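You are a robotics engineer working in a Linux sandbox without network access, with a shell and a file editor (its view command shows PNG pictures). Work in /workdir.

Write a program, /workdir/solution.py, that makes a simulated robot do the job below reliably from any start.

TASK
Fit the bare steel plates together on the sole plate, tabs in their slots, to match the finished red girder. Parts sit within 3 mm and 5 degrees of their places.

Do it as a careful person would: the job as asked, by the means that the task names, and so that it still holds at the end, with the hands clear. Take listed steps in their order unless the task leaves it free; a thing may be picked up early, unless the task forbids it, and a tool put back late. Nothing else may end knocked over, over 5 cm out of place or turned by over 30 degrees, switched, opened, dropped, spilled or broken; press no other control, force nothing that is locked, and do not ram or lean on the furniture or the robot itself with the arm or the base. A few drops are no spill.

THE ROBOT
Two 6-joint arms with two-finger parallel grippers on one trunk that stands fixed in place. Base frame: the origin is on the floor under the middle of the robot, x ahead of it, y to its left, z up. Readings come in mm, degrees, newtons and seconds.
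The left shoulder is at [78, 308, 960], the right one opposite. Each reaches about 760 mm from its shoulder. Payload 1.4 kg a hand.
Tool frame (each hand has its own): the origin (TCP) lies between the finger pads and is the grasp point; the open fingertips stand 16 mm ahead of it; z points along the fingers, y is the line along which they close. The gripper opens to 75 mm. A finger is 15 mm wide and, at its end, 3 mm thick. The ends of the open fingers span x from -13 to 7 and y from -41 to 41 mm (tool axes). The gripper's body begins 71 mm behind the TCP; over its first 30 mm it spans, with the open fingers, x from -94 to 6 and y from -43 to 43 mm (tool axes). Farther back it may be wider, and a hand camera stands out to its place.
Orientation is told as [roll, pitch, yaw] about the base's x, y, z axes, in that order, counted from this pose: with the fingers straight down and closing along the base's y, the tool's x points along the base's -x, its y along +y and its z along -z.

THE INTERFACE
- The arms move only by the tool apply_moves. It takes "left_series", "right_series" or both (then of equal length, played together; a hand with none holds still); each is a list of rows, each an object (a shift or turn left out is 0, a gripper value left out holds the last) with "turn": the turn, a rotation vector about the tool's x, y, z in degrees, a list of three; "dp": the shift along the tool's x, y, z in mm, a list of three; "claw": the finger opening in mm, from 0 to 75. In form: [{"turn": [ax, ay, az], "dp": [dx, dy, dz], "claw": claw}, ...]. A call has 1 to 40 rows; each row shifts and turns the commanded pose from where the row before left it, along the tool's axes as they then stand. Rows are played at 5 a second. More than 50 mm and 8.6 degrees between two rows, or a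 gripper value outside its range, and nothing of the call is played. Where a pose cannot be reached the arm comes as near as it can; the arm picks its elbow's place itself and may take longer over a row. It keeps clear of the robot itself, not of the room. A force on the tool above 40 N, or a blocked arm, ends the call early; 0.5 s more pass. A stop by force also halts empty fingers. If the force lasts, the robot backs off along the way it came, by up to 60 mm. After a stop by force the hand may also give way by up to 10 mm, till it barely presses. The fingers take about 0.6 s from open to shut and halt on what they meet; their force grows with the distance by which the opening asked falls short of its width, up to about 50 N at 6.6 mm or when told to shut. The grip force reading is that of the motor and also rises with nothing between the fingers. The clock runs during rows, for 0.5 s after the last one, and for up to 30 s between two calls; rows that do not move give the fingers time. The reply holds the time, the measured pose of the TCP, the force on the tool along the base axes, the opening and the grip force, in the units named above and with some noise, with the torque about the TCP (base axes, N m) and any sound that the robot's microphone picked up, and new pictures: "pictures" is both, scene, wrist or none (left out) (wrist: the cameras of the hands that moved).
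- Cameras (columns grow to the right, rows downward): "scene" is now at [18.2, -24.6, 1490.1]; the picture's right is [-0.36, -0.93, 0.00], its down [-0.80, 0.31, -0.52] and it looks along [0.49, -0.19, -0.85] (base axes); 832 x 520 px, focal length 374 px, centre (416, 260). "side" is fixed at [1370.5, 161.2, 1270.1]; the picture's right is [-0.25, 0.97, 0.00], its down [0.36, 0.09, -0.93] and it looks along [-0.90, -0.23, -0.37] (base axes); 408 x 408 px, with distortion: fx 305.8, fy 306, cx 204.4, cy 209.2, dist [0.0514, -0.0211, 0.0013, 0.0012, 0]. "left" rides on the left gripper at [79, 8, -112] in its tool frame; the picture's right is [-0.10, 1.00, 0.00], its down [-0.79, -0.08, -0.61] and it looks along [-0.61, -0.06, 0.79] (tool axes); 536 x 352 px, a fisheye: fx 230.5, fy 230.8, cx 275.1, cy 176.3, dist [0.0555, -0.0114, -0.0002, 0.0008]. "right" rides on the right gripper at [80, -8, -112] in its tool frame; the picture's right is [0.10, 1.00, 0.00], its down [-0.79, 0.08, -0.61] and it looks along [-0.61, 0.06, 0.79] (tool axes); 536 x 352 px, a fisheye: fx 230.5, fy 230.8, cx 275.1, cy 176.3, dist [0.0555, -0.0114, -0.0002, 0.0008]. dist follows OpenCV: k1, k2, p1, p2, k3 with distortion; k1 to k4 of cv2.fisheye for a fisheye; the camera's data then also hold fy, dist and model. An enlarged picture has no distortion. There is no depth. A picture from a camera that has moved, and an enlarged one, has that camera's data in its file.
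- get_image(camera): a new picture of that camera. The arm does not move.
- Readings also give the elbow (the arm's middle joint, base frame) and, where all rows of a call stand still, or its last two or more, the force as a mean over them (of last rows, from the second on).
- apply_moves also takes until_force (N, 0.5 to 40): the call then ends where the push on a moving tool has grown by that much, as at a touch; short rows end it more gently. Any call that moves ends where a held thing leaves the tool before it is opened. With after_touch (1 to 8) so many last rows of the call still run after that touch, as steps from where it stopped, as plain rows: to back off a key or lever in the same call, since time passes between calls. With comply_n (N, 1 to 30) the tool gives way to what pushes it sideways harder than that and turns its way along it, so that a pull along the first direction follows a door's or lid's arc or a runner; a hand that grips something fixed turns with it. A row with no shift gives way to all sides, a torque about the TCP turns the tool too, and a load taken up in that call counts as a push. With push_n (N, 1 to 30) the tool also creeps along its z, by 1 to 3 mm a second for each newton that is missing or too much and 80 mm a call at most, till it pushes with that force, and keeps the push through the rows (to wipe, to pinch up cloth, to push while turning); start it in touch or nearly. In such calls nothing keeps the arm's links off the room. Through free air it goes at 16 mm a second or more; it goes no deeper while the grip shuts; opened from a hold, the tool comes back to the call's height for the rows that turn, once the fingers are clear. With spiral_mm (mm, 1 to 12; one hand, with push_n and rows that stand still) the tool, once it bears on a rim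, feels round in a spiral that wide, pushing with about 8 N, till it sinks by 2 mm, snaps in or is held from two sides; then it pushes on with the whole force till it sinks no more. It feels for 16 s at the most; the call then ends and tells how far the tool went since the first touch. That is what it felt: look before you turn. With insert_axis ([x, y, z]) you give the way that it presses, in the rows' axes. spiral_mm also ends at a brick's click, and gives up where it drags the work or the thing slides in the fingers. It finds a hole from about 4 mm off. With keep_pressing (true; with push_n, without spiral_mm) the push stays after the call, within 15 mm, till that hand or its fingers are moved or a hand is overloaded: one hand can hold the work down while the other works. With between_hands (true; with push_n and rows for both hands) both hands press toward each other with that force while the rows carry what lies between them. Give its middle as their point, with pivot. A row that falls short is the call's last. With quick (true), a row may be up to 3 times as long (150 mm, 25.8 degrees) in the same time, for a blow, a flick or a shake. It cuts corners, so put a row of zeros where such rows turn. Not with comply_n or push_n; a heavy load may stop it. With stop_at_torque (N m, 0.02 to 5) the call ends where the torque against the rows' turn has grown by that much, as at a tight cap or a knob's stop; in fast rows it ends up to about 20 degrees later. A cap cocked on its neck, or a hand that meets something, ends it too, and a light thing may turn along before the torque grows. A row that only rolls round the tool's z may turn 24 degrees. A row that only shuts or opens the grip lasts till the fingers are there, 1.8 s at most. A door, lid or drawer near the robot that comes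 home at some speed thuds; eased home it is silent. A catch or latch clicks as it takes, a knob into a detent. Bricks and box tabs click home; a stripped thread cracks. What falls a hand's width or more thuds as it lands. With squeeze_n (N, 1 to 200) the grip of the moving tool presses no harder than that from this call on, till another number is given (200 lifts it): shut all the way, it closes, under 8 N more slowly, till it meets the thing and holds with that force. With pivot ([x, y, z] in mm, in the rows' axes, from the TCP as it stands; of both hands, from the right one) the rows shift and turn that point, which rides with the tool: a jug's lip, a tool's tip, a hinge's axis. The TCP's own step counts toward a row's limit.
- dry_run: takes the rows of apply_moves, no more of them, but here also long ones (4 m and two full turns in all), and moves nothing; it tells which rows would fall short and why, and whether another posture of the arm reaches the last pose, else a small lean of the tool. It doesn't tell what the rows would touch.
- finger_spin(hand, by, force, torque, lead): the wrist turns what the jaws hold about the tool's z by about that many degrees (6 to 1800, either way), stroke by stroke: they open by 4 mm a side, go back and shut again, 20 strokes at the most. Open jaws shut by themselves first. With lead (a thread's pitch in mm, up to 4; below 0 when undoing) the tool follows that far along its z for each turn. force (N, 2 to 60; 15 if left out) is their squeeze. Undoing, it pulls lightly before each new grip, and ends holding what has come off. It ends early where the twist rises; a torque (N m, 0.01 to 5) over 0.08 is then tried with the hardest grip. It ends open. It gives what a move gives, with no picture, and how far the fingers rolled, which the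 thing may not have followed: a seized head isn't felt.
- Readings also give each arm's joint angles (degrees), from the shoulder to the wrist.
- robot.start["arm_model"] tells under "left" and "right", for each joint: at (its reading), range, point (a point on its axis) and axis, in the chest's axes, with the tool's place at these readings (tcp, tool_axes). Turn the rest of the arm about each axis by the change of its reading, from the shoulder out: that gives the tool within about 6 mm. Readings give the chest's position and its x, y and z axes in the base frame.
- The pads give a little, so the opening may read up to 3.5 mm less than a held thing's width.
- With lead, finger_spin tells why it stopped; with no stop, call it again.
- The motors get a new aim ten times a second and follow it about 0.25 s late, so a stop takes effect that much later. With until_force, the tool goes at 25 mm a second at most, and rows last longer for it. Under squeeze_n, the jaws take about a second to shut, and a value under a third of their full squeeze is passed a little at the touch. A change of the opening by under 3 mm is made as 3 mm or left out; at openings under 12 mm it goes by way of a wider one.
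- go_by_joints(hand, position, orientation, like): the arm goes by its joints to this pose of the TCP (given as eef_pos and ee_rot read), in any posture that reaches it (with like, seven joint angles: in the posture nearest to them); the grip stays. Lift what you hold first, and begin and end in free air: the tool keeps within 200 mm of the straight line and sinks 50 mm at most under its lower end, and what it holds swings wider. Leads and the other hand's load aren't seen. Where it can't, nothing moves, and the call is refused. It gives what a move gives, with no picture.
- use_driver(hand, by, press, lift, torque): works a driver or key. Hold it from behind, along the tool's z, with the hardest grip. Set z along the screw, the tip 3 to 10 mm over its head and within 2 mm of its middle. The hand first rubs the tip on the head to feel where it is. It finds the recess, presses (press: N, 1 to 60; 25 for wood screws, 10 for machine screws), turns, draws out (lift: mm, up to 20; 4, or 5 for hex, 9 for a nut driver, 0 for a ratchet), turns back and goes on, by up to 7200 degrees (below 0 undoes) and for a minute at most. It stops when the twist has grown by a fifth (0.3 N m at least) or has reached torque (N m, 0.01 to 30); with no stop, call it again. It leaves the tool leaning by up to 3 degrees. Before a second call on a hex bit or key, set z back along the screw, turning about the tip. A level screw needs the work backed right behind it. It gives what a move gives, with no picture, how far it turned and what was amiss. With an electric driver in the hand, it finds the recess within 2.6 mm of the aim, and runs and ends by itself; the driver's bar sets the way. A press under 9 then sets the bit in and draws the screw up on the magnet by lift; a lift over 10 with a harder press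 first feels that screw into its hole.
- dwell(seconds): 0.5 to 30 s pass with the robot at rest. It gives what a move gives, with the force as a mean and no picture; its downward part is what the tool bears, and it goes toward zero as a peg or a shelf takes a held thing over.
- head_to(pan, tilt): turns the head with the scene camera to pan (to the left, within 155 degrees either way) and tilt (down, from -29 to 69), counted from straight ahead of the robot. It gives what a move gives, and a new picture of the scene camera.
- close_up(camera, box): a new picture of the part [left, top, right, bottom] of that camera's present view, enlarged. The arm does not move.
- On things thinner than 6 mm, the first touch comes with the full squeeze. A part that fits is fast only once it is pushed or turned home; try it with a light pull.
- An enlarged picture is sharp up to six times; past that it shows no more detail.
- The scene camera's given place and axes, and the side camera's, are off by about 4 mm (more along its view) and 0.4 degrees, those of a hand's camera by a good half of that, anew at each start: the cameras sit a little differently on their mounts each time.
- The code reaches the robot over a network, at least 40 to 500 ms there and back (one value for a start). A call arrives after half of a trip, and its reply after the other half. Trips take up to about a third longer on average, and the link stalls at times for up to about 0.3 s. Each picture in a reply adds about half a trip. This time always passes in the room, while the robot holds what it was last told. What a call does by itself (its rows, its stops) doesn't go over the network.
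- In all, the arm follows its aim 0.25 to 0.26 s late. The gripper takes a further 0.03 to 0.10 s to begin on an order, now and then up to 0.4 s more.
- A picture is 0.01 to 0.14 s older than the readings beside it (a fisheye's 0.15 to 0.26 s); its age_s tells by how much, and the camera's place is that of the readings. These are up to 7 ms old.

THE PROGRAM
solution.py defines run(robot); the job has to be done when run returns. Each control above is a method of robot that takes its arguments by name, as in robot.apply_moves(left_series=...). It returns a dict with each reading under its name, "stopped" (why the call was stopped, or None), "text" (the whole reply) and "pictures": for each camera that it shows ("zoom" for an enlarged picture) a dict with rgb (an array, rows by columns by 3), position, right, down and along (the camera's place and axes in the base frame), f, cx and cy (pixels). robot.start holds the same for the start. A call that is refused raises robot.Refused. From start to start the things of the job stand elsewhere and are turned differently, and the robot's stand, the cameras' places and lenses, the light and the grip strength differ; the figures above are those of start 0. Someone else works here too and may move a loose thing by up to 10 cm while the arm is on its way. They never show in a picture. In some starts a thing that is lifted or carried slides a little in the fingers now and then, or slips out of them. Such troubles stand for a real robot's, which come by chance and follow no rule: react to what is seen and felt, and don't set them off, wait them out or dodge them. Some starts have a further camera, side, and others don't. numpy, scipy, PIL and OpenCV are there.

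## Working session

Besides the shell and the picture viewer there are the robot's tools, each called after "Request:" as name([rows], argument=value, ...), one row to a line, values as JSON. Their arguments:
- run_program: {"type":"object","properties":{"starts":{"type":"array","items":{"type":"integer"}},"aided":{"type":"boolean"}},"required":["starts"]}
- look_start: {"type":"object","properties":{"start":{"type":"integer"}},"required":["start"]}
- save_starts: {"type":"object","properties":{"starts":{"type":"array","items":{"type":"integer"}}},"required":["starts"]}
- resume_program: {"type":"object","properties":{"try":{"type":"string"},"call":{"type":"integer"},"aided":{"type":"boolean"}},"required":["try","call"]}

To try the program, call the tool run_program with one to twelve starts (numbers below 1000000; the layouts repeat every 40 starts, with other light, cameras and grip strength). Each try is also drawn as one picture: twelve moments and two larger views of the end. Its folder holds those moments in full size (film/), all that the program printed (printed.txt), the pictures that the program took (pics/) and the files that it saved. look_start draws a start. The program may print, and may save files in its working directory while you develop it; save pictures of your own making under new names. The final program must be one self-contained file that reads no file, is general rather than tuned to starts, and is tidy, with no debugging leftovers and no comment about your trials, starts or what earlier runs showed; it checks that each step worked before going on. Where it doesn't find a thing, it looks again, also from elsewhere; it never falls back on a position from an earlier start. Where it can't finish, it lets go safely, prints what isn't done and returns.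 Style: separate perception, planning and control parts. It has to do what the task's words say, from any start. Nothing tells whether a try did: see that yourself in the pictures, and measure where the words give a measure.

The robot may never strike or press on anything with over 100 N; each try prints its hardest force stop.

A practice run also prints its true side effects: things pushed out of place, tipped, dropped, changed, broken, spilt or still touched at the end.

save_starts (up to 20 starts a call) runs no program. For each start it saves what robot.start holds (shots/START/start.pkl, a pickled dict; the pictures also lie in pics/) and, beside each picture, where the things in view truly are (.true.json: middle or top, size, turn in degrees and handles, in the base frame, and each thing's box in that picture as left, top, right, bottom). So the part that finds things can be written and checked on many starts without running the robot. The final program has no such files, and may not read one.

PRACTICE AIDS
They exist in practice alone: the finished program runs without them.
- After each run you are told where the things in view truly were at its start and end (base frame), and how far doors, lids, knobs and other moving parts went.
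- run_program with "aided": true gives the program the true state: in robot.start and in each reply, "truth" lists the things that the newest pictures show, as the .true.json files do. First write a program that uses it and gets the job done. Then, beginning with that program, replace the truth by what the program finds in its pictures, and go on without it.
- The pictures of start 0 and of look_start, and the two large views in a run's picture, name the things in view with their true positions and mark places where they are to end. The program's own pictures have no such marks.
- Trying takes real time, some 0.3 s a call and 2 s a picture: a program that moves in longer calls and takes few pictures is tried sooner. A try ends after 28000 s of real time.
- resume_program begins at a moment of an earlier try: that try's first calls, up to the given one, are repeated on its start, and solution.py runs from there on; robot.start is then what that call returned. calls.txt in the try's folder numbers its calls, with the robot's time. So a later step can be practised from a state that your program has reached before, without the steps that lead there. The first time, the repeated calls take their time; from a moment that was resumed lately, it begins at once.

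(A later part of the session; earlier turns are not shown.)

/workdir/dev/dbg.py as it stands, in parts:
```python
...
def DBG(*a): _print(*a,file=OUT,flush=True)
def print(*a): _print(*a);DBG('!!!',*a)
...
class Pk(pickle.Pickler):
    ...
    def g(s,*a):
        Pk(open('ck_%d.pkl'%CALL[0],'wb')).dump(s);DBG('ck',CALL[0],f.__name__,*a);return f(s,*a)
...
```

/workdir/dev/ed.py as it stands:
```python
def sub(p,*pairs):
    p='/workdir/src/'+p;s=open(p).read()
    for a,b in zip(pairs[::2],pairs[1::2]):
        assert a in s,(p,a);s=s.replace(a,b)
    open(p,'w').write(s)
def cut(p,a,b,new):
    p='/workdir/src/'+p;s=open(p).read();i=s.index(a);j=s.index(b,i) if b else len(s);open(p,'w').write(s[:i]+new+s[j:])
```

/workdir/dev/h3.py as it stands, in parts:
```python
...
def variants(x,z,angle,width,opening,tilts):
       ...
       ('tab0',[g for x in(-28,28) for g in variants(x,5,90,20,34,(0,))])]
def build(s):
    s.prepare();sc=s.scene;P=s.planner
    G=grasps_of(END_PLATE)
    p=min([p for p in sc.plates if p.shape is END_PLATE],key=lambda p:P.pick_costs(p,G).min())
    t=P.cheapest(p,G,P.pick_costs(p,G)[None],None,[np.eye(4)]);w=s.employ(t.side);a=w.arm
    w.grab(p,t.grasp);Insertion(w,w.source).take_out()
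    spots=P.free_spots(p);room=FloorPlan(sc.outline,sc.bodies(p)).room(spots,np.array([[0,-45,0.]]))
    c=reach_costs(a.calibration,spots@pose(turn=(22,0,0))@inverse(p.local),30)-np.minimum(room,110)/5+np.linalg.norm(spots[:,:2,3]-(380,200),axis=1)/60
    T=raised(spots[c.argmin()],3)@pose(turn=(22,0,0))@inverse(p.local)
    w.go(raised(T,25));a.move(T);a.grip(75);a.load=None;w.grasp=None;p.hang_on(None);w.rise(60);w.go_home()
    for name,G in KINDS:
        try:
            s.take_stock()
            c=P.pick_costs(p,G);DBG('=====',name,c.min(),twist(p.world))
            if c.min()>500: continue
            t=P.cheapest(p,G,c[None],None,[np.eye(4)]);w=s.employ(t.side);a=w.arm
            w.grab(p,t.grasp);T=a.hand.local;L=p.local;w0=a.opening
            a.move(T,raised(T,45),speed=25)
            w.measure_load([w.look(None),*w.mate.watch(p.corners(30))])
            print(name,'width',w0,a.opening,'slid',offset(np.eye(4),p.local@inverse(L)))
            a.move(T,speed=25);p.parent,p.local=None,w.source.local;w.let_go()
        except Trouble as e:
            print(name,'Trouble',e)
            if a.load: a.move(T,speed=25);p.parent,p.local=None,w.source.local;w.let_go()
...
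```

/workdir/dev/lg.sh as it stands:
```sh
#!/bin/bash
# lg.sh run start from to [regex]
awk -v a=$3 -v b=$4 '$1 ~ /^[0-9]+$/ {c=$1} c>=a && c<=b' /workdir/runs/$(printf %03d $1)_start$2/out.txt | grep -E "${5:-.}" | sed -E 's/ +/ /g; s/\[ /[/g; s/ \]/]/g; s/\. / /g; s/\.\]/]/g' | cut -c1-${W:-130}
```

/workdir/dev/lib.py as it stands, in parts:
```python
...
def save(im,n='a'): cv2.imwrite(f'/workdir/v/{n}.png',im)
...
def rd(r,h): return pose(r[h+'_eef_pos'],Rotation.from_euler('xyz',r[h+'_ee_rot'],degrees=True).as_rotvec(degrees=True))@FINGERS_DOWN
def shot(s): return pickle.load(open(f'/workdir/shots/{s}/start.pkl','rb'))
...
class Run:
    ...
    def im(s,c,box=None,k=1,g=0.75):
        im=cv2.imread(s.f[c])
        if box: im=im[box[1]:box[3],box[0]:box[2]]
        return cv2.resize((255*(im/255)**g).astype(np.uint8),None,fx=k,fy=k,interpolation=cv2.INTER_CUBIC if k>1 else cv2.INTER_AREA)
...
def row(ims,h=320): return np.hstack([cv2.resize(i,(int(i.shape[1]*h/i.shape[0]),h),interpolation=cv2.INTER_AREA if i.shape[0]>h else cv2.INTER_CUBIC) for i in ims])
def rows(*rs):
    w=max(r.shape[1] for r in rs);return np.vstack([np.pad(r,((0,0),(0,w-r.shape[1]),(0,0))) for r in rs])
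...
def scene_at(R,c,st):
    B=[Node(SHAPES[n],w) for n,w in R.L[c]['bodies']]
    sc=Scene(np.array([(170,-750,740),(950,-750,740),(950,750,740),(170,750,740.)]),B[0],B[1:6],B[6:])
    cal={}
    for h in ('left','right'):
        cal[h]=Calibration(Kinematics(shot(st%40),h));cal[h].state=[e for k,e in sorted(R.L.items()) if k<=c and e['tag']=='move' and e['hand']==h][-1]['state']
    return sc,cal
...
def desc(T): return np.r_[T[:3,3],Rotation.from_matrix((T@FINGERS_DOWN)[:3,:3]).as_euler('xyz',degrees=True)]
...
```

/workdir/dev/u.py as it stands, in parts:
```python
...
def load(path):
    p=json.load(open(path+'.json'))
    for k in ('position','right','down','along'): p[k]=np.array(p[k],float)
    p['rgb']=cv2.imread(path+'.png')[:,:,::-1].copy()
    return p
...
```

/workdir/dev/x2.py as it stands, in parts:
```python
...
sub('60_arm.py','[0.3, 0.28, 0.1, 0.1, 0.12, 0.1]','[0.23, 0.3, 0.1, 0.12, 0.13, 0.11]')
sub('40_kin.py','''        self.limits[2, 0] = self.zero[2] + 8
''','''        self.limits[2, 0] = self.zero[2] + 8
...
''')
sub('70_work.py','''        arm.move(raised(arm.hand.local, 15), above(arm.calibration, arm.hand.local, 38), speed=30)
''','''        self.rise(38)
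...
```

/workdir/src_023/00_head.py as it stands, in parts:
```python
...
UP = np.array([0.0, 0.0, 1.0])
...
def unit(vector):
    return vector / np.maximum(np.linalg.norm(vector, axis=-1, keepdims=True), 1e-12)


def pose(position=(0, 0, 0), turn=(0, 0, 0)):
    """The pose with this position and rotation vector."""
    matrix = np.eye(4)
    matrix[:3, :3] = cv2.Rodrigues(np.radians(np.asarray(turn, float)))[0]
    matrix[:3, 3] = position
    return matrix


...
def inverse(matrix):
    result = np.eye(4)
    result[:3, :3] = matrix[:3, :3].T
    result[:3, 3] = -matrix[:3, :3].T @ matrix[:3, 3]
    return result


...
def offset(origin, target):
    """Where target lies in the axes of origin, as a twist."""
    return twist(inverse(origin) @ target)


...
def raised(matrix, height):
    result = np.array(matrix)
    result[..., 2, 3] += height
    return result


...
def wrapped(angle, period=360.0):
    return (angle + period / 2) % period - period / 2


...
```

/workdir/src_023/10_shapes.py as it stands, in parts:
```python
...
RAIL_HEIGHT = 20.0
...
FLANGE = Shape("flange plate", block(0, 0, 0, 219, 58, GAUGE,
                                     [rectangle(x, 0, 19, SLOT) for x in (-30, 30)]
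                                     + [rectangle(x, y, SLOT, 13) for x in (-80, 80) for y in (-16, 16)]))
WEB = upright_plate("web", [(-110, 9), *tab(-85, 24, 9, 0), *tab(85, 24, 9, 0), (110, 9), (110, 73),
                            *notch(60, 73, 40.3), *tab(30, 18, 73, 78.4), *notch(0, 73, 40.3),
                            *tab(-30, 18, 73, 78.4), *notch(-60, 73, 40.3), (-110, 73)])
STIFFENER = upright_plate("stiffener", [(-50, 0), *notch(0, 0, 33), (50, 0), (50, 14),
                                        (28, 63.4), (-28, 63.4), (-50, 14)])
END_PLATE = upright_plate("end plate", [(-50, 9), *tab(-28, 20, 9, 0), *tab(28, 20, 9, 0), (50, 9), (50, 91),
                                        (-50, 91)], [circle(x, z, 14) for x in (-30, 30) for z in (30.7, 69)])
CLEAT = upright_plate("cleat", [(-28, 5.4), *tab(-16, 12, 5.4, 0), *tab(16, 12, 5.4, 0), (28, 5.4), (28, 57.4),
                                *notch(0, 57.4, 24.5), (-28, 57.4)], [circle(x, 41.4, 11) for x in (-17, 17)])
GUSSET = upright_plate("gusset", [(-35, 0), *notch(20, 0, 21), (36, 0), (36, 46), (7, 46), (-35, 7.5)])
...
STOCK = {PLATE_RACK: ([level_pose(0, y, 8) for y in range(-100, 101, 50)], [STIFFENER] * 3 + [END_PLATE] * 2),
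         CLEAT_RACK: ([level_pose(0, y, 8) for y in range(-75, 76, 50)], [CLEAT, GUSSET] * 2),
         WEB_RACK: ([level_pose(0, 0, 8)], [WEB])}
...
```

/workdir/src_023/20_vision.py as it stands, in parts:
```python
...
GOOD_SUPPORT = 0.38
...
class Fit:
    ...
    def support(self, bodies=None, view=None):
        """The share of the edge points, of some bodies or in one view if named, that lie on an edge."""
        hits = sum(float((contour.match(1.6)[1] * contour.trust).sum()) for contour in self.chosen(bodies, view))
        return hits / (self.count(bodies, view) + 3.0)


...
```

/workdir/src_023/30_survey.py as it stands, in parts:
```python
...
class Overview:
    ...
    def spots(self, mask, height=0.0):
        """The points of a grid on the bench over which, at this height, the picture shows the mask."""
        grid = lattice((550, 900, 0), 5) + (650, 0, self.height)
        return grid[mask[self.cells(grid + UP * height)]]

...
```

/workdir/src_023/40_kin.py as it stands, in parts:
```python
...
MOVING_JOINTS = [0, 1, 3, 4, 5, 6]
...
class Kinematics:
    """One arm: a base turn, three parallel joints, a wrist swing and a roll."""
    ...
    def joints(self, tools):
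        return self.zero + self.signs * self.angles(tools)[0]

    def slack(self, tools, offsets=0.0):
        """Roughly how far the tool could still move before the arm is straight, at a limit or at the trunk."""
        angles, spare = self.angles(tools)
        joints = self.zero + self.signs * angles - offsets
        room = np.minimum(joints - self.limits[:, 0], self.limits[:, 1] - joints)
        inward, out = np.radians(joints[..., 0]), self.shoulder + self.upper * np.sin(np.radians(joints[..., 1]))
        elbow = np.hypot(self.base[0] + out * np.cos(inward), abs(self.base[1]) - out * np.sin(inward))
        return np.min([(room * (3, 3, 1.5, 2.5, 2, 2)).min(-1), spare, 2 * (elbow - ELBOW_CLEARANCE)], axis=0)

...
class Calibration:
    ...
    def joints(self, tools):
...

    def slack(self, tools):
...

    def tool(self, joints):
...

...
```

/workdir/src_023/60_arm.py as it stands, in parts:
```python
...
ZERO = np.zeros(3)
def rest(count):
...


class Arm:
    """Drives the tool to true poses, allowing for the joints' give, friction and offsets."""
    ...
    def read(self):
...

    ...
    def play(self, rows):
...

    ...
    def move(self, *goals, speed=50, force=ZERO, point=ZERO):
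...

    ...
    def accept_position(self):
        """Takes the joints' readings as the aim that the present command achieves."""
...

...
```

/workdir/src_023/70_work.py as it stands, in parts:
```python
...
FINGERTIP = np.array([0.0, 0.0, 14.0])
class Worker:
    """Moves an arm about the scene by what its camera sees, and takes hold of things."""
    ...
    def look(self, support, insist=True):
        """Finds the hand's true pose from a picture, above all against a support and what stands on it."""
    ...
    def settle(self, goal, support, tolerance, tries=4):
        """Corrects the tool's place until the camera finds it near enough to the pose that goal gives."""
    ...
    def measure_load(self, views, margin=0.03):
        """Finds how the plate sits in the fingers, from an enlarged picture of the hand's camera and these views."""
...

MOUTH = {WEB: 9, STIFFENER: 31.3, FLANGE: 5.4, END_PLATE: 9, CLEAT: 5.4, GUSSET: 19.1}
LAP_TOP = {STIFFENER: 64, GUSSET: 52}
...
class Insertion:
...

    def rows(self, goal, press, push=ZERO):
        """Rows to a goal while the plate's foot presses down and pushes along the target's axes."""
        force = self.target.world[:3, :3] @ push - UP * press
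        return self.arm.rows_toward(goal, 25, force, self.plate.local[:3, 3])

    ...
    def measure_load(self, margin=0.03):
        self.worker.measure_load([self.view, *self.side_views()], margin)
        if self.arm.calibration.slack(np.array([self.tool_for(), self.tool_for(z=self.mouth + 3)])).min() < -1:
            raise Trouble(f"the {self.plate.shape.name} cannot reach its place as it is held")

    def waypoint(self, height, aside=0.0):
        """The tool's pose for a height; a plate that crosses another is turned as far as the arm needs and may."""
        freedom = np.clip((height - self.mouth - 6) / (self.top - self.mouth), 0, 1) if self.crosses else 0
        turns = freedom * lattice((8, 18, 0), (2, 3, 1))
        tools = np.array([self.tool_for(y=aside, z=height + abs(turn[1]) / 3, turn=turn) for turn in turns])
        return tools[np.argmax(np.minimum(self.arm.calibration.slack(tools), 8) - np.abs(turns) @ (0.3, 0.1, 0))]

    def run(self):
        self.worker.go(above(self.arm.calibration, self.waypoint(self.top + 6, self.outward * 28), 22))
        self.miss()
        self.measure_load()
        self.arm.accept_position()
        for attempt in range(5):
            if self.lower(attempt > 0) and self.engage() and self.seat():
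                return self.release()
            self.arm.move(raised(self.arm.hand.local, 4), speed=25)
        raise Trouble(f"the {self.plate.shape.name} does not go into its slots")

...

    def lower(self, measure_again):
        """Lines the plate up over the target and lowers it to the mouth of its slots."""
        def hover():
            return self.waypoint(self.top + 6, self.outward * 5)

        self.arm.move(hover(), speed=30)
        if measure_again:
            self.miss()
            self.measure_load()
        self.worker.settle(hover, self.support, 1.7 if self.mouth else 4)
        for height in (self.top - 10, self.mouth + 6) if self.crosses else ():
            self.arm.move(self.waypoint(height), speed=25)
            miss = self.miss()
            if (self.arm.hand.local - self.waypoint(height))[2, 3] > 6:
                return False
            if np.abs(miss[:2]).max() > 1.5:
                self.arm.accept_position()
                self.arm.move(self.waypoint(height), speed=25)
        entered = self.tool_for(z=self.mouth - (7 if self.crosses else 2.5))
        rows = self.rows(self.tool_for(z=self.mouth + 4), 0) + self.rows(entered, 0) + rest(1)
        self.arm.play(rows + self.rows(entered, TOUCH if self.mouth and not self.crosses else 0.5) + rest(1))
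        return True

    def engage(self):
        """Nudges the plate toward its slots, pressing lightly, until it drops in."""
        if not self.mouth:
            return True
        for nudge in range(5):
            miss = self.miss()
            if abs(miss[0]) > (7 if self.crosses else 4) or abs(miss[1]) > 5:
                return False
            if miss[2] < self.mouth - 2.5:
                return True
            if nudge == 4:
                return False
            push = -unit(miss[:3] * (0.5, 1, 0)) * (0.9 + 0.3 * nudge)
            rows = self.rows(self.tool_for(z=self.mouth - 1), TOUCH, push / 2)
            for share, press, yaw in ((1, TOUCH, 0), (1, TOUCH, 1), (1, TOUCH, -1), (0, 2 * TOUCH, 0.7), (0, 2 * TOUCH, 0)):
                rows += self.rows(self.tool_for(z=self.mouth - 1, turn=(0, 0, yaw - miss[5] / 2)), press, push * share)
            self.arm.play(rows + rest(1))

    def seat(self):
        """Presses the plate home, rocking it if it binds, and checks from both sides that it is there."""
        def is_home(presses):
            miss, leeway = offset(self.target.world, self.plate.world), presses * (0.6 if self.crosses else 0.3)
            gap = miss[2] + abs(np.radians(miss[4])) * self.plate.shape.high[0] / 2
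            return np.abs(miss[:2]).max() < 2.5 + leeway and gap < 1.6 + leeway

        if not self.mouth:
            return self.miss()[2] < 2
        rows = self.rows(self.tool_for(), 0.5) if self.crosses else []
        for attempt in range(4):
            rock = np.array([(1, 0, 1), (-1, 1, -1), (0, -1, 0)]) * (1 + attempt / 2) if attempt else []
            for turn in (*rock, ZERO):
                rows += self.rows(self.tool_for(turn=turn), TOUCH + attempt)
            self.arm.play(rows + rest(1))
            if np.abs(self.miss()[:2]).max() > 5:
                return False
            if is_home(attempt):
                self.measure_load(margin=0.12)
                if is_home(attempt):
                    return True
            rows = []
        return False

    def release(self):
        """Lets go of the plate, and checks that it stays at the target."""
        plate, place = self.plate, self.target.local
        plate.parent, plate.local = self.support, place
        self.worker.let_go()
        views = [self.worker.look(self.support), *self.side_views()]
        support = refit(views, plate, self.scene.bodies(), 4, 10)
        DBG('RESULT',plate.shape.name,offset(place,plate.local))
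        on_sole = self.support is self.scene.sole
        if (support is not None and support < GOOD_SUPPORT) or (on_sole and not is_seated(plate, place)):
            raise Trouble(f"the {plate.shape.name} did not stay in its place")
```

```bash
cd /workdir/dev; python3 - <<'E'
from lib import *
R=Run(23,37)
for c in (481,485,487,489,491,493,495,496,499,504,506,508,510,512,513):
    e=R.L[c];j=np.array(e['reply']['right_joint angles'])[MOVING_JOINTS]
    print(c,'aim',e['aim'].round(1),'j-aim',(j-e['aim']).round(1),'trim',e['trim'].round(1),e['heading'].round(0))
sc,cal=scene_at(R,486,37);print(cal['right'].offsets, cal['right'].slack(cal['right'].tool(R.L[485]['aim'])))
E
```

```text
481 aim [ 15.3  46.9  46.9  79.8  86.7 106.9] j-aim [ 0.1 -0.3  1.7 -1.9 -0.1 -0.1] trim [0. 0. 0. 0. 0. 0.] [ 1.  1. -1.  1. -1.  1.]
485 aim [ 16.6  51.2  44.2  77.9  86.6 108.6] j-aim [ 0.  -0.8 -0.  -1.3 -0.1 -0.1] trim [ 0.1  0.1 -1.4  1.5  0.1  0.2] [ 1.  1. -1. -1. -1.  1.]
487 aim [ 16.6  51.5  43.9  78.1  86.6 108.6] j-aim [ 0.1 -0.1  0.6 -1.6  0.1  0.2] trim [ 0.2  0.8 -1.   1.5  0.2  0.3] [ 1.  1. -0.  1.  1.  1.]
489 aim [ 16.5  51.4  43.9  78.1  86.6 108.6] j-aim [ 0.1 -0.3  0.1 -1.5 -0.1 -0.2] trim [ 0.2  0.7 -1.4  1.5  0.1  0.2] [ 1. -0. -1.  1. -1. -0.]
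491 aim [ 16.5  51.4  43.9  78.   86.6 108.6] j-aim [ 0.   0.1  0.  -1.6 -0.1  0.1] trim [ 0.2  0.9 -1.4  1.5  0.2  0.4] [ 0.  1. -1.  1.  1.  1.]
493 aim [ 17.7  52.3  45.2  76.6  89.5 109.9] j-aim [ 0.2  0.6 -0.9 -0.4 -0.  -0. ] trim [ 0.2  0.8 -1.4  1.5  0.3  0.3] [1. 1. 1. 1. 1. 1.]
495 aim [ 18.   52.4  45.   76.8  89.7 110.1] j-aim [ 0.  -0.5  0.6 -0.1 -0.   0. ] trim [ 0.1  0.2 -0.7  1.5  0.3  0.4] [ 1. -1.  1.  1.  1.  1.]
496 aim [ 18.   51.8  49.9  72.5  89.7 110.1] j-aim [ 0.1 -0.2 -1.1  1.9  0.1  0.2] trim [ 0.1  0.2 -0.7  1.5  0.3  0.4] [ 1. -1.  1. -1.  1.  1.]
499 aim [ 16.5  51.3  44.3  77.6  86.7 108.7] j-aim [ 0.  -0.6  0.2 -1.   0.1  0.2] trim [ 0.1  0.2 -0.7  1.5  0.3  0.4] [-1. -1. -1.  1. -1. -1.]
504 aim [ 16.5  51.6  43.3  78.5  86.7 108.4] j-aim [-0.1  0.4  0.2 -2.2 -0.   0.1] trim [ 0.1  0.9 -0.8  1.5  0.2  0.2] [-1.  1. -1.  1. -1. -1.]
506 aim [ 16.5  51.8  43.2  78.6  86.6 108.5] j-aim [-0.2  0.   0.3 -2.2 -0.  -0.1] trim [ 0.1  0.6 -1.   1.5  0.3  0.2] [-1. -1. -1.  1. -1. -1.]
508 aim [ 16.5  51.8  43.1  78.7  86.7 108.4] j-aim [ 0.  -0.5  0.3 -2.4  0.   0.3] trim [ 0.2  0.5 -1.   1.5  0.3  0.4] [-0. -1. -1.  1. -1.  1.]
510 aim [ 17.8  52.8  44.2  77.4  89.5 109.8] j-aim [ 0.2  0.6 -0.6 -1.2  0.2 -0.1] trim [ 0.1  1.  -1.3  1.5  0.3  0.1] [1. 1. 1. 1. 1. 1.]
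512 aim [ 17.9  52.9  43.9  77.5  89.7 109.8] j-aim [ 0.1 -0.  -0.9 -1.4  0.1 -0.1] trim [ 0.1  0.3 -0.7  1.5  0.1  0.3] [ 1. -1.  1.  1.  0.  1.]
513 aim [ 17.9  52.3  48.9  73.1  89.7 109.8] j-aim [ 0.1 -0.5 -0.3  1.3 -0.4  0.1] trim [ 0.1  0.3 -0.7  1.5  0.1  0.3] [ 1. -1.  1. -1.  0.  1.]
[-1.02  2.01 -2.18  7.26 -0.09 -3.81] 12.753266901153566
```

```bash
cd /workdir/dev; python3 - <<'E'
from lib import *
out=[]
for d in sorted(glob.glob('/workdir/runs/0[12]*_start*/log.pkl')):
    if int(d.split('/')[3][:3])<16: continue
    L=pickle.load(open(d,'rb'))
    for h in ('left','right'):
        E=[(c,e) for c,e in L.items() if e['tag']=='move' and e['hand']==h]
        J=np.array([np.array(e['reply'][h+'_joint angles'])[MOVING_JOINTS] for c,e in E])
        C=np.array([e['aim']+e['give']+e['trim'] for c,e in E]);O=np.array([e['state'][:6]+e['state'][15:] for c,e in E])
        i=(J+O)[:,3].argmax()
        out.append(((J+O)[i,3],d.split('/')[3],h[0],E[i][0],'read %.1f cmd %.1f off %.1f roll %.0f'%(J[i,3],C[i,3],O[i,3],J[i,5]),O[-1].round(1)))
out.sort(key=lambda o:-o[0])
for o in out[:14]: print('%.1f'%o[0],*o[1:])
print(np.std([o[-1] for o in out],0),np.abs([o[-1] for o in out]).max(0))
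E
```

```text
Traceback (most recent call last):
  File "<stdin>", line 9, in <module>
ValueError: operands could not be broadcast together with shapes (6,) (0,) 
```

```bash
cd /workdir/dev; python3 - <<'E'
from lib import *
out=[]
for d in sorted(glob.glob('/workdir/runs/0[12]*_start*/log.pkl')):
    if int(d.split('/')[3][:3])<17: continue
    L=pickle.load(open(d,'rb'))
    for h in ('left','right'):
        E=[(c,e) for c,e in L.items() if e['tag']=='move' and e['hand']==h]
        J=np.array([np.array(e['reply'][h+'_joint angles'])[MOVING_JOINTS] for c,e in E])
        C=np.array([e['aim']+e['give']+e['trim'] for c,e in E]);O=np.array([e['state'][:6] for c,e in E])
        i=(J+O)[:,3].argmax()
        out.append(((J+O)[i,3],d.split('/')[3],h[0],E[i][0],'read %.1f cmd %.1f off %.1f roll %.0f'%(J[i,3],C[i,3],O[i,3],J[i,5]),O[-1].round(1)))
out.sort(key=lambda o:-o[0])
for o in out[:14]: print('%.1f'%o[0],*o[1:])
print(np.std([o[-1] for o in out],0),np.abs([o[-1] for o in out]).max(0))
E
```

```text
88.8 017_start52 r 634 read 84.8 cmd 86.1 off 4.0 roll 100 [ 1.   0.1 -0.6  4.1  3.2 -0.7]
88.5 022_start81 l 94 read 83.3 cmd 84.8 off 5.2 roll -117 [ 0.5 -0.1  0.7  4.8  0.2 -0.8]
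88.0 023_start37 r 561 read 80.8 cmd 80.9 off 7.2 roll 108 [-0.5  1.8 -2.4  7.3  0.4 -3.3]
86.6 017_start20 r 430 read 83.7 cmd 83.0 off 2.9 roll 109 [ 0.1  0.4 -0.4  2.9  0.4  0. ]
86.2 017_start15 r 425 read 83.7 cmd 83.8 off 2.5 roll 108 [ 1.1  0.3 -0.   2.4  2.7 -1. ]
85.3 019_start52 r 346 read 81.1 cmd 79.9 off 4.2 roll -86 [ 1.2 -0.1  0.1  3.9  3.2 -0.5]
85.1 017_start22 r 398 read 83.1 cmd 83.2 off 2.0 roll 102 [-0.5 -0.1  0.4  1.9 -1.7 -1.3]
84.9 017_start17 r 331 read 84.9 cmd 84.6 off -0.0 roll -98 [-0.1  0.1  0.3 -0.1  0.3  0.5]
84.4 023_start33 r 422 read 80.8 cmd 79.8 off 3.6 roll 104 [ 0.   0.1 -0.1  3.6  0.4  3.2]
84.0 023_start34 r 424 read 80.3 cmd 79.7 off 3.7 roll 102 [0.1 0.5 0.1 3.7 2.3 1.8]
83.5 017_start21 r 393 read 83.6 cmd 83.3 off -0.1 roll 112 [ 0.2 -0.1  0.3 -0.2 -0.4 -1.6]
83.2 017_start14 r 340 read 81.9 cmd 81.5 off 1.3 roll 99 [ 0.4  0.2  0.   1.1  2.6 -1.8]
82.9 023_start29 r 411 read 80.3 cmd 79.4 off 2.6 roll -73 [-0.1  0.1  0.4  2.6 -0.  -1.1]
82.6 023_start20 r 441 read 79.9 cmd 79.4 off 2.7 roll 110 [ 0.2  0.4 -0.3  2.8  0.4  0.1]
[0.56 0.35 0.56 2.79 1.34 1.75] [1.5 1.8 2.4 7.3 3.2 6. ]
```

```bash
cd /workdir/dev; python3 - <<'E'
from lib import *
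R=Run(23,37);K=Kinematics(shot(37),'right')
for c in (477,481,485,487,489,491,493,495,496,504,506,508,510,560,561,570,574,576):
    e=R.L[c]
    if e['tag']!='move': continue
    j=np.array(e['reply']['right_joint angles'])[MOVING_JOINTS]
    print(c,'cmd',K.joints(e['cmd']).round(1),'j-cmd',(j-K.joints(e['cmd'])).round(1),'cart',wrapped(desc(rd(e['reply'],'right'))-desc(e['cmd'])).round(1),e['reply']['right_moment'])
save(rows(row([R.im(c) for c in (483,501)],400),row([R.im(c) for c in (507,502)],400)))
E
```

```text
477 cmd [-13.   67.9  33.9  71.9  91.5  -9. ] j-cmd [-0.2 -0.6  1.8 -1.5 -0.3 -0. ] cart [ 0.2 -0.8 -2.8  0.3 -0.3 -0.1] [-0.03, -0.08, -0.01]
481 cmd [ 15.6  46.8  46.6  79.8  86.  107. ] j-cmd [-0.2 -0.2  2.  -1.9  0.6 -0.2] cart [ 2.3 -2.7 -7.3  0.3 -0.5  0.1] [-0.01, -0.1, -0.01]
485 cmd [ 16.9  51.2  42.5  79.2  86.  108.9] j-cmd [-0.3 -0.8  1.7 -2.6  0.5 -0.4] cart [ 6.8 -2.2  0.8  1.9  0.1  0.2] [0.0, -0.16, -0.01]
487 cmd [ 17.   52.1  42.6  79.6  86.4 109. ] j-cmd [-0.3 -0.7  1.9 -3.1  0.3 -0.2] cart [ 7.6 -1.7 -1.4  1.9  0.2  0.1] [0.02, -0.19, 0.01]
489 cmd [ 16.8  51.7  42.2  79.6  86.1 108.7] j-cmd [-0.2 -0.6  1.8 -3.   0.4 -0.3] cart [ 7.2 -1.2 -2.7  1.8  0.1  0.2] [0.02, -0.11, 0.01]
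491 cmd [ 16.7  52.2  42.2  79.5  86.3 109.1] j-cmd [-0.2 -0.7  1.7 -3.1  0.2 -0.4] cart [ 7.8 -0.  -0.4  2.2  0.5  0.4] [0.05, -0.16, 0.01]
493 cmd [ 18.1  53.   43.7  78.2  89.5 110.3] j-cmd [-0.2 -0.1  0.6 -2.   0.  -0.4] cart [ 5.9 -0.4 -1.5  1.3  0.4  0.3] [0.01, -0.11, 0.0]
495 cmd [ 18.3  51.9  44.2  78.3  89.7 110.6] j-cmd [-0.3 -0.   1.4 -1.6 -0.  -0.5] cart [ 2.2 -2.3 -5.8  0.2  0.1  0.2] [0.03, -0.08, 0.01]
496 cmd [ 18.3  51.4  49.1  73.7  89.7 110.6] j-cmd [-0.2  0.2 -0.3  0.7  0.1 -0.3] cart [-1.5 -2.7 -1.4 -0.6 -0.3  0.1] [-0.04, -0.02, 0.02]
504 cmd [ 16.3  52.5  42.2  80.   86.3 108.5] j-cmd [ 0.1 -0.5  1.3 -3.7  0.4 -0. ] cart [11.3  2.6  0.2  3.   0.6  0.4] [0.01, -0.26, 0.04]
506 cmd [ 16.4  51.7  42.   80.1  86.2 108.6] j-cmd [-0.1  0.1  1.5 -3.7  0.4 -0.2] cart [10.   1.4 -5.7  2.2  0.3  0.4] [0.03, -0.18, -0.01]
508 cmd [ 16.5  51.6  41.8  80.2  86.4 108.9] j-cmd [-0.  -0.3  1.6 -3.9  0.3 -0.2] cart [10.8  1.4 -3.1  2.6  0.5  0.3] [0.05, -0.24, 0.02]
510 cmd [ 18.2  53.6  42.7  79.   89.5 110. ] j-cmd [-0.2 -0.2  0.9 -2.8  0.2 -0.3] cart [ 9.  -0.1 -1.1  2.1  0.4  0.2] [0.04, -0.19, -0.02]
560 cmd [ 17.4  52.2  46.2  77.1  88.5 109.4] j-cmd [-0.  -0.6  1.9 -0.9  0.3 -0.1] cart [-2.  -2.  -3.8 -0.2 -0.3  0. ] [-0.04, -0.05, -0.02]
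561 cmd [ 16.5  33.3  61.7  80.8  88.3 108.5] j-cmd [-0.2  0.5  0.2  0.   0.4 -0.1] cart [ 0.3 -2.7 -4.7 -0.5 -0.5 -0.2] [-0.05, -0.02, 0.01]
570 cmd [ 16.7  47.   46.6  79.1  86.5 108.8] j-cmd [-0.2 -0.7  1.5 -1.4  0.1 -0.6] cart [ 1.2 -1.6 -1.2  0.6  0.1  0.5] [-0.04, -0.04, 0.03]
574 cmd [ 16.9  51.7  43.   78.8  86.7 108.9] j-cmd [-0.1 -1.1  2.1 -2.2  0.4 -0. ] cart [ 3.1 -1.2  0.4  1.3 -0.   0. ] [0.03, -0.09, -0.01]
576 cmd [ 16.3  52.4  42.4  79.2  86.  108. ] j-cmd [ 0.1 -1.1  2.  -2.7  0.7  0.1] cart [ 4.8  0.4  0.2  1.8 -0.   0.1] [-0.01, -0.16, -0.02]
```

View /workdir/v/a.png

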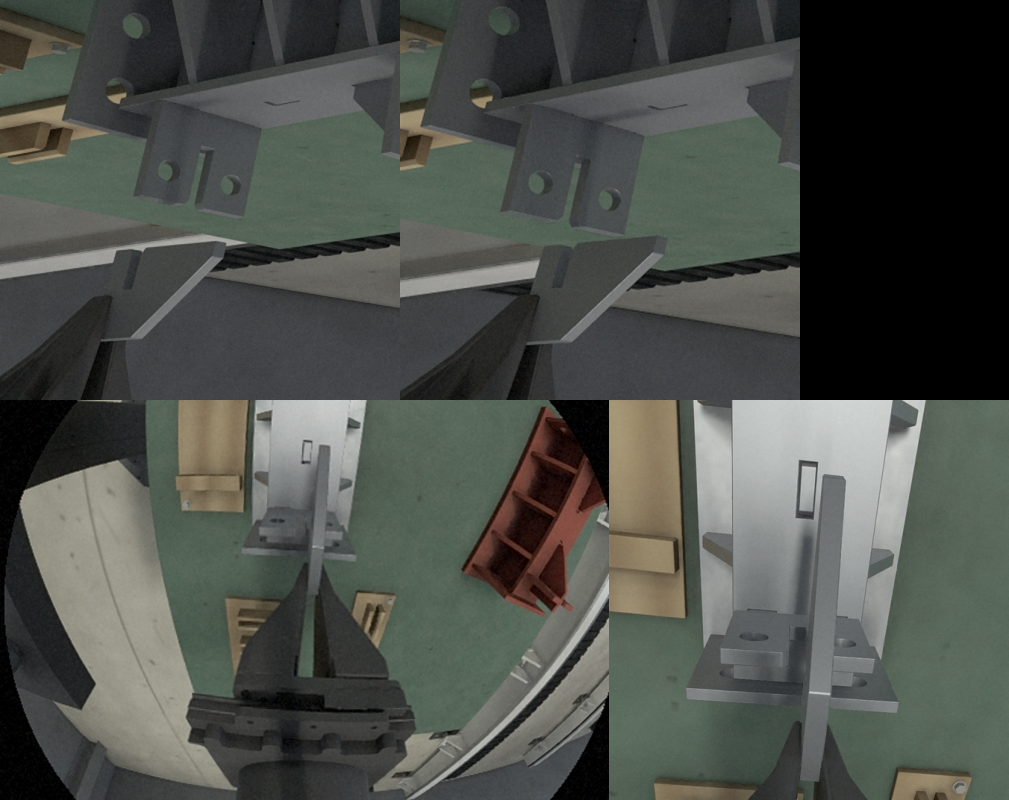

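```bash
cd /workdir; W=125 bash dev/lg.sh 22 116 28 58 | grep -v 'watch' | awk '!(/ look /&&$1==p){print} {if(/ look /)p=$1; else p=""}' | head -44
```

```text
28 l [397.9 305.9 810.7 0.3 -19.9 -0.1] err [-0.6 1.6 -0.4 0.2 0.1 0] F [-0.8, 0.9, 1.5] w 27.9 
29 look [1.5 0.3 -0 -0 -0.2 0.2] [0.1 -0.1 0 0.1] 0.62 0.61 1321 1052
30 l [398.2 304.2 811.1 0.2 -19.9 -0.1] err [-0.2 -1.2 0 -0.1 0.1 -0.3] F [0.3, 0.3, -0.8] w 27.9 
31 l [398.1 304.6 811.1 0.3 -20.1 -0] err [-0.3 -0.8 0 0 -0.1 -0.2] F [0.3, -0.2, 0.1] w 5.7 
32 look [-0.1 -0.1 -0.3 0.1 0 -0.1] [0 -0.1 0 0] 0.62 0.61 1288 1013
 grasp dev [0.5 0.2 0.3 0.4 0.1 0.2]
33 l [400 303.9 837.7 0.6 -20.3 -0.1] err [2 -1.3 -1 0.2 -0.2 0] F [0.0, -0.2, -3.9] w 5.9 
34 look [-0.3 -0.4 -0.3 -0.1 0.1 0] [0.1 -0.2 0 0] 0.61 0.59 1226 905
35 look [-3 2.6 -0.1 -0.1 -0.6 -0.1] 0.75 0.75 1015 1015
 inhand [-16.6 -0.1 -25.2 -0.2 2 0] [[0.27, 0.22, 0.13], [0.62, 0.66, 0.8]]
38 l [410.6 303.3 884.3 0.5 -22.5 -0.1] err [-0.9 -0.9 0.1 -0.2 -0.4 0] F [0.2, 0.3, -2.6] w 5.9 
39 look [-0.9 -0.4 0.9 0 -0 0.1] [-0.1 -0 -0 -0.1] 0.62 0.59 1110 760
 miss [-1.3 -0.3 48.7 -0.1 -0.4 0.3]
 inhand [0.4 -0.1 -0.6 0.1 0.1 -0] [[0.58, 0.71, 0.8]]
42 l [411 304.1 861.9 0.7 -22 -0.4] err [0 0.6 -1.1 0.2 0.2 -0.1] F [-0.8, -0.6, -1.7] w 5.9 
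43 look [-0 -0.8 0.4 -0 -0.1 -0.1] [-0.1 -0.1 0 -0] 0.59 0.54 1134 791
44 l [405.8 303.5 849.4 0.2 -20.5 -0.2] err [-5.1 0.4 -5.4 -0.2 1.6 0.1] F [-1.0, 0.0, -3.5] w 5.9 
45 look [0.2 0.5 -0.2 0 -0.1 0.1] [-0 -0.1 0 0] 0.60 0.56 1168 830
 miss [-7.4 0 12.3 -0.2 1.6 0]
46 l [406.1 304.1 852.3 0.3 -20.2 -0.2] err [0 0.6 -0.8 0.1 0.4 0] F [-0.3, 0.7, -3.4] w 5.9 
47 l [410.9 303.2 862.8 0.7 -22 -0.6] err [0 -0.9 -0.1 0.2 0.2 -0.4] F [-0.8, 0.1, -2.7] w 5.9 
48 look [-0.2 -0.1 0.2 -0 0.1 0.1] [-0 0 -0 0] 0.58 0.54 1137 790
 miss [-0.7 0.1 26.1 0.2 0.3 -0.2]
 inhand [-0.1 -0 0.3 -0 -0 0] [[0.58, 0.68, 0.8]]
51 look [-0 0 0.1 -0 0 0] [-0 0 0 0] 0.60 0.55 1137 790
52 l [407.3 303.3 850.4 0.5 -20.9 -0.1] err [-3.6 -0.1 -4 -0 1.3 0.2] F [0.4, 1.4, -4.1] w 5.9 
53 look [0 0 -0.1 0 -0.1 -0] [-0 -0.1 0 0] 0.60 0.57 1158 821
 miss [-5.5 -0.3 13.8 -0.1 1.2 0.1]
54 l [408.4 303.3 853.6 0.4 -20.7 -0] err [1.1 -0.1 -0.6 -0.1 0.2 0.1] F [0.4, 0.9, -4.0] w 5.9 
55 l [411.1 303.6 862.8 0.3 -22.1 -0] err [0.2 0 0.2 -0.2 -0 0.3] F [-0.2, 0.1, -4.5] w 5.9 
56 look [-0.4 -0.1 -0.3 0 0 0] [-0 -0 0 -0] 0.60 0.55 1131 789
 miss [-0.3 -0.2 25.8 -0.2 0 0.2]
 inhand [0.2 -0 -0.2 -0 -0 0] [[0.57, 0.68, 0.79]]
```

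```bash
cd /workdir/dev; python3 - <<'E'
from lib import *
R=Run(22,116);K=Kinematics(shot(36),'left')
for c in (28,30,33,38,42,44,46,47,52,54,55,60,62,63):
    e=R.L[c]
    if e['tag']!='move': continue
    j=K.joints(rd(e['reply'],'left'))
    print(c,'cmd',K.joints(e['cmd']).round(1),'j-cmd',(j-K.joints(e['cmd'])).round(1)[1:4],'give',e['give'][1:4].round(1),'trim',e['trim'][1:4].round(1),e['heading'][1:4].round(),e['reply']['left_moment'])
save(rows(row([R.im(c) for c in (40,49)],400),row([R.im(c) for c in (43,45)],400)))
E
```

```text
28 cmd [ -1.3  16.4 126.7  15.2  88.3   1.3] j-cmd [-0.4  0.1 -0. ] give [0. 0. 0.] trim [ 0.1 -0.1  0.2] [ 1.  1. -1.] [0.01, -0.02, 0.0]
30 cmd [ -0.5  15.6 126.9  15.5  88.5   1.8] j-cmd [ 0.2 -0.  -0. ] give [0. 0. 0.] trim [ 0.1 -0.2  0.1] [-1.  1.  0.] [0.01, -0.01, 0.02]
33 cmd [ -0.5  10.8 123.2  21.4  88.5   1.8] j-cmd [1.3 1.  0.1] give [-0.8 -0.7 -1. ] trim [ 0.2 -0.3  0.3] [-1. -1.  1.] [0.0, -0.08, -0.01]
38 cmd [ -0.3   7.5 116.8  29.4  89.    2. ] j-cmd [-0.   1.3  0.4] give [-0.8 -0.7 -0.9] trim [0. 0. 0.] [ 1.  1. -1.] [-0.01, 0.0, -0.02]
42 cmd [ -0.8  10.1 119.2  24.7  88.7   1.5] j-cmd [0.3 1.2 0.4] give [-0.8 -0.7 -0.9] trim [ 0.5 -0.7  0.6] [ 1.  1. -1.] [-0.01, -0.06, -0.01]
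44 cmd [ -1.   11.2 120.7  23.4  88.4   1.6] j-cmd [0.6 0.9 0.5] give [-0.4 -0.3 -0.4] trim [ 0.3 -0.6  0.6] [1. 1. 1.] [0.01, -0.04, -0.01]
46 cmd [ -1.2  11.  119.7  24.9  88.1   1.5] j-cmd [0.7 1.  0.4] give [-0.8 -0.7 -0.7] trim [ 0.3 -0.6  0.6] [ 1. -1.  1.] [0.0, -0.04, -0.02]
47 cmd [ -0.5   9.2 119.   25.1  88.7   1.7] j-cmd [1.  1.2 0.5] give [-0.8 -0.7 -0.9] trim [ 0.3 -0.6  0.6] [-1. -1.  1.] [0.0, 0.0, -0.01]
52 cmd [ -0.9  11.1 121.   23.1  88.3   1.8] j-cmd [0.6 0.5 0.7] give [-0.4 -0.3 -0.4] trim [ 0.1 -0.4  0.3] [1. 1. 1.] [0.03, -0.05, -0.01]
54 cmd [ -0.8  10.5 119.9  24.4  88.4   2.1] j-cmd [1.2 0.7 0.5] give [-0.8 -0.7 -0.7] trim [ 0.1 -0.4  0.3] [-0. -1.  1.] [0.02, -0.04, 0.0]
55 cmd [ -0.7   9.1 119.2  24.8  88.5   1.8] j-cmd [1.  1.1 0.5] give [-0.8 -0.7 -0.9] trim [ 0.1 -0.4  0.3] [-1. -1.  1.] [-0.01, -0.08, -0.01]
60 cmd [ -0.5  11.  120.9  23.3  88.7   1.5] j-cmd [0.5 1.1 0.4] give [-0.4 -0.3 -0.4] trim [ 0.1 -0.3  0.3] [1. 1. 1.] [-0.03, -0.04, -0.01]
62 cmd [ -0.5  10.2 120.4  24.3  88.8   1.4] j-cmd [0.9 1.2 0.5] give [-0.8 -0.7 -0.7] trim [ 0.1 -0.3  0.3] [-1. -1.  1.] [0.02, -0.11, 0.02]
63 cmd [ -0.4   9.1 119.3  24.8  88.8   1.8] j-cmd [1.  1.1 0.5] give [-0.8 -0.7 -0.9] trim [ 0.1 -0.3  0.3] [-1. -1.  1.] [-0.02, -0.04, 0.0]
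```

View /workdir/v/a.png

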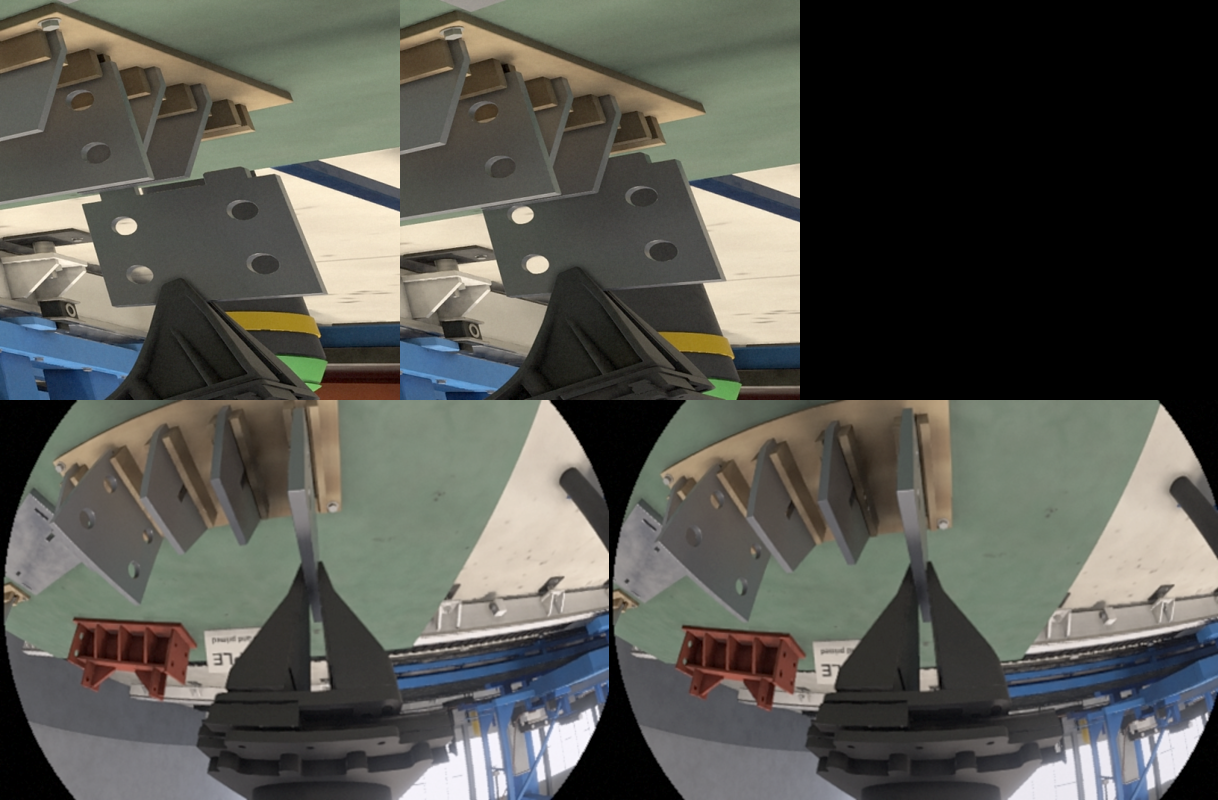

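```bash
cd /workdir; python3 - <<'E'
import sys;sys.path.insert(0,'dev')
from ed import *
sub('40_kin.py','''        room = np.minimum(joints - self.limits[:, 0], self.limits[:, 1] - joints)
''','''        lowest, highest = joints + np.minimum(offsets, 0), joints + np.maximum(offsets, 0)
        room = np.minimum(lowest - self.limits[:, 0], self.limits[:, 1] - highest)
''')
cut('70_work.py','MOUTH = {WEB: 9','    def rows(self, goal, press','''MOUTHS = {WEB: [9], STIFFENER: [31.3], FLANGE: [5.4], END_PLATE: [9], CLEAT: [5.4], GUSSET: [31, 19.1]}
LAP_TOP = {STIFFENER: 64, GUSSET: 52}
TOUCH = 2.0  # newtons


class Insertion:
    """Brings the plate in a worker's hand to a target, while the other hand's camera watches from the side.

    Heights count from the target: at top the plate gets level with the one that it crosses,
    and at each of the mouths a slot or notch begins to guide it.
    """

    def __init__(self, worker, target):
        self.worker, self.place, self.target = worker, target.local, copy.copy(target)
        self.arm, self.scene, self.plate, self.support = worker.arm, worker.scene, worker.arm.load, target.parent
        shape = self.plate.shape
        self.on_sole = self.support is self.scene.sole
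        self.in_rack = self.support is not None and self.support.shape in STOCK
        self.crosses = self.on_sole and shape in LAP_TOP
        self.mouths = MOUTHS[shape] if self.on_sole else [RAIL_HEIGHT * self.in_rack]
        self.top = LAP_TOP[shape] if self.crosses else self.mouths[0]
        self.outward = np.sign(self.place[:3, 3] @ self.place[:3, 1]) * (self.on_sole and shape is END_PLATE)
        self.aim, self.view = np.zeros(2), None

    def tool_for(self, x=0.0, y=0.0, z=0.0, turn=ZERO):
        return self.target.world @ pose((x, y, z), turn) @ inverse(self.plate.local)

    def miss(self):
        """Looks how the plate lies to the target, which in a rack may follow it a little along the slot."""
        self.view = self.worker.look(self.support)
        if self.in_rack:
            along = offset(self.support.world @ self.place, self.plate.world)[0]
            self.target.local = self.place @ pose((np.clip(along, -10, 10), 0, 0))
        DBG('   miss',offset(self.target.world, self.plate.world))
        return offset(self.target.world, self.plate.world)

''')
sub('70_work.py','self.tool_for(z=self.mouth + 3)','self.tool_for(z=self.mouths[-1] + 3)',
'''        freedom = np.clip((height - self.mouth - 6) / (self.top - self.mouth), 0, 1) if self.crosses else 0
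''','''        freedom = np.interp(height - 6, (self.mouths[-1], self.top), (0, 1)) if self.crosses else 0
''',
'''            if self.lower(attempt > 0) and self.engage() and self.seat():
''','''            if self.line_up(attempt > 0) and all(self.enter(mouth) for mouth in self.mouths) and self.seat():
''',
'''        if not self.mouth:
            return self.miss()[2] < 2
''','''        if not self.top:
            return self.miss()[2] < 2
''',
'''        on_sole = self.support is self.scene.sole
        if (support is not None and support < GOOD_SUPPORT) or (on_sole and''','''        if (support is not None and support < GOOD_SUPPORT) or (self.on_sole and''')
cut('70_work.py','    def lower(self, measure_again)','    def seat(self)','''    def line_up(self, measure_again):
        """Lines the plate up over the target."""
        def hover():
            return self.waypoint(self.top + 6, self.outward * 5)

        self.arm.move(hover(), speed=30)
        if measure_again:
            self.miss()
            self.measure_load()
        self.worker.settle(hover, self.support, 1.7 if self.top else 4)
        return self.top < self.mouths[0] + 25 or self.sink(self.top - 10)

    def sink(self, height):
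        """Lowers a crossing plate to a height and corrects its place there; gives whether it got there."""
        self.arm.move(self.waypoint(height), speed=25)
        miss = self.miss()
        if (self.arm.hand.local - self.waypoint(height))[2, 3] > 6:
            return False
        if np.abs(miss[:2]).max() > 1.5:
            self.arm.accept_position()
            self.arm.move(self.waypoint(height), speed=25)
        return True

    def enter(self, mouth):
        """Lowers the plate into a mouth, and nudges it if it lands beside it; after a failure it aims off by that."""
        if self.crosses and not self.sink(mouth + 6):
            return False
        entered = self.tool_for(*self.aim, mouth - (7 if self.crosses else 2.5))
        rows = self.rows(self.tool_for(*self.aim, mouth + 4), 0) + self.rows(entered, 0) + rest(1)
        self.arm.play(rows + self.rows(entered, TOUCH if mouth and not self.crosses else 0.5) + rest(1))
        if not mouth:
            return True
        landing = miss = self.miss()
        for push in (0.9, 1.2, 1.5, 1.8, None):
            if abs(miss[0]) > (7 if self.crosses else 4) or abs(miss[1]) > 5:
                break
            if miss[2] < mouth - 2.5:
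                return True
            if push:
                self.nudge(mouth, miss, push)
                miss = self.miss()
        self.aim = np.clip(self.aim - 0.7 * landing[:2], -3, 3)
        return False

    def nudge(self, mouth, miss, newtons):
        """Pushes the plate toward its slots and wiggles it, pressing lightly."""
        push = -newtons * unit(miss[:3] * (0.5, 1, 0)) * (1.5, 1, 0)
        rows = self.rows(self.tool_for(*self.aim, mouth - 1), TOUCH, push / 2)
        for share, press, yaw in ((1, 1, 0), (1, 1, 1), (1, 1, -1), (0, 2, 0.7), (0, 2, 0)):
            goal = self.tool_for(*self.aim, mouth - 1, (0, 0, yaw - miss[5] / 2))
            rows += self.rows(goal, press * TOUCH, share * push)
        self.arm.play(rows + rest(1))

''')
s=open('dev/h3.py').read()
i=s.index('KINDS=');j=s.index('def build')
s=s[:i]+'''KINDS=[('diag%d'%t,[g for a in(-57.4,57.4) for g in variants(0,49.85,a,59.5,67.5,(t,))]) for t in (45,32,20,8)]
_grip=Arm.grip
def grip(a,o):
    if o==0 and a.opening>60:
        a.accept_position();a.move(a.hand.local,force=-4*UP,point=FINGERTIP);_grip(a,o);DBG('PINCH',a.opening)
    else: _grip(a,o)
Arm.grip=grip
Worker.fits=lambda s,g: abs(s.arm.opening-g.width)<(3 if g.width<50 else 6)
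'''+s[j:]
s=s.replace("np.linalg.norm(spots[:,:2,3]-(380,200),axis=1)/60","np.linalg.norm(spots[:,:2,3]-(380,200),axis=1)/25")
s=s.replace("a.move(T,raised(T,45),speed=25)","a.move(T,raised(T,45),speed=25);a.move(raised(T,65),raised(T,45),speed=60)")
open('dev/h3.py','w').write(s)
E
grep -n 'self.mouth\b' src/70_work.py; bash dev/mk.sh dev/h3.py
```

```text
2713 solution.py
```

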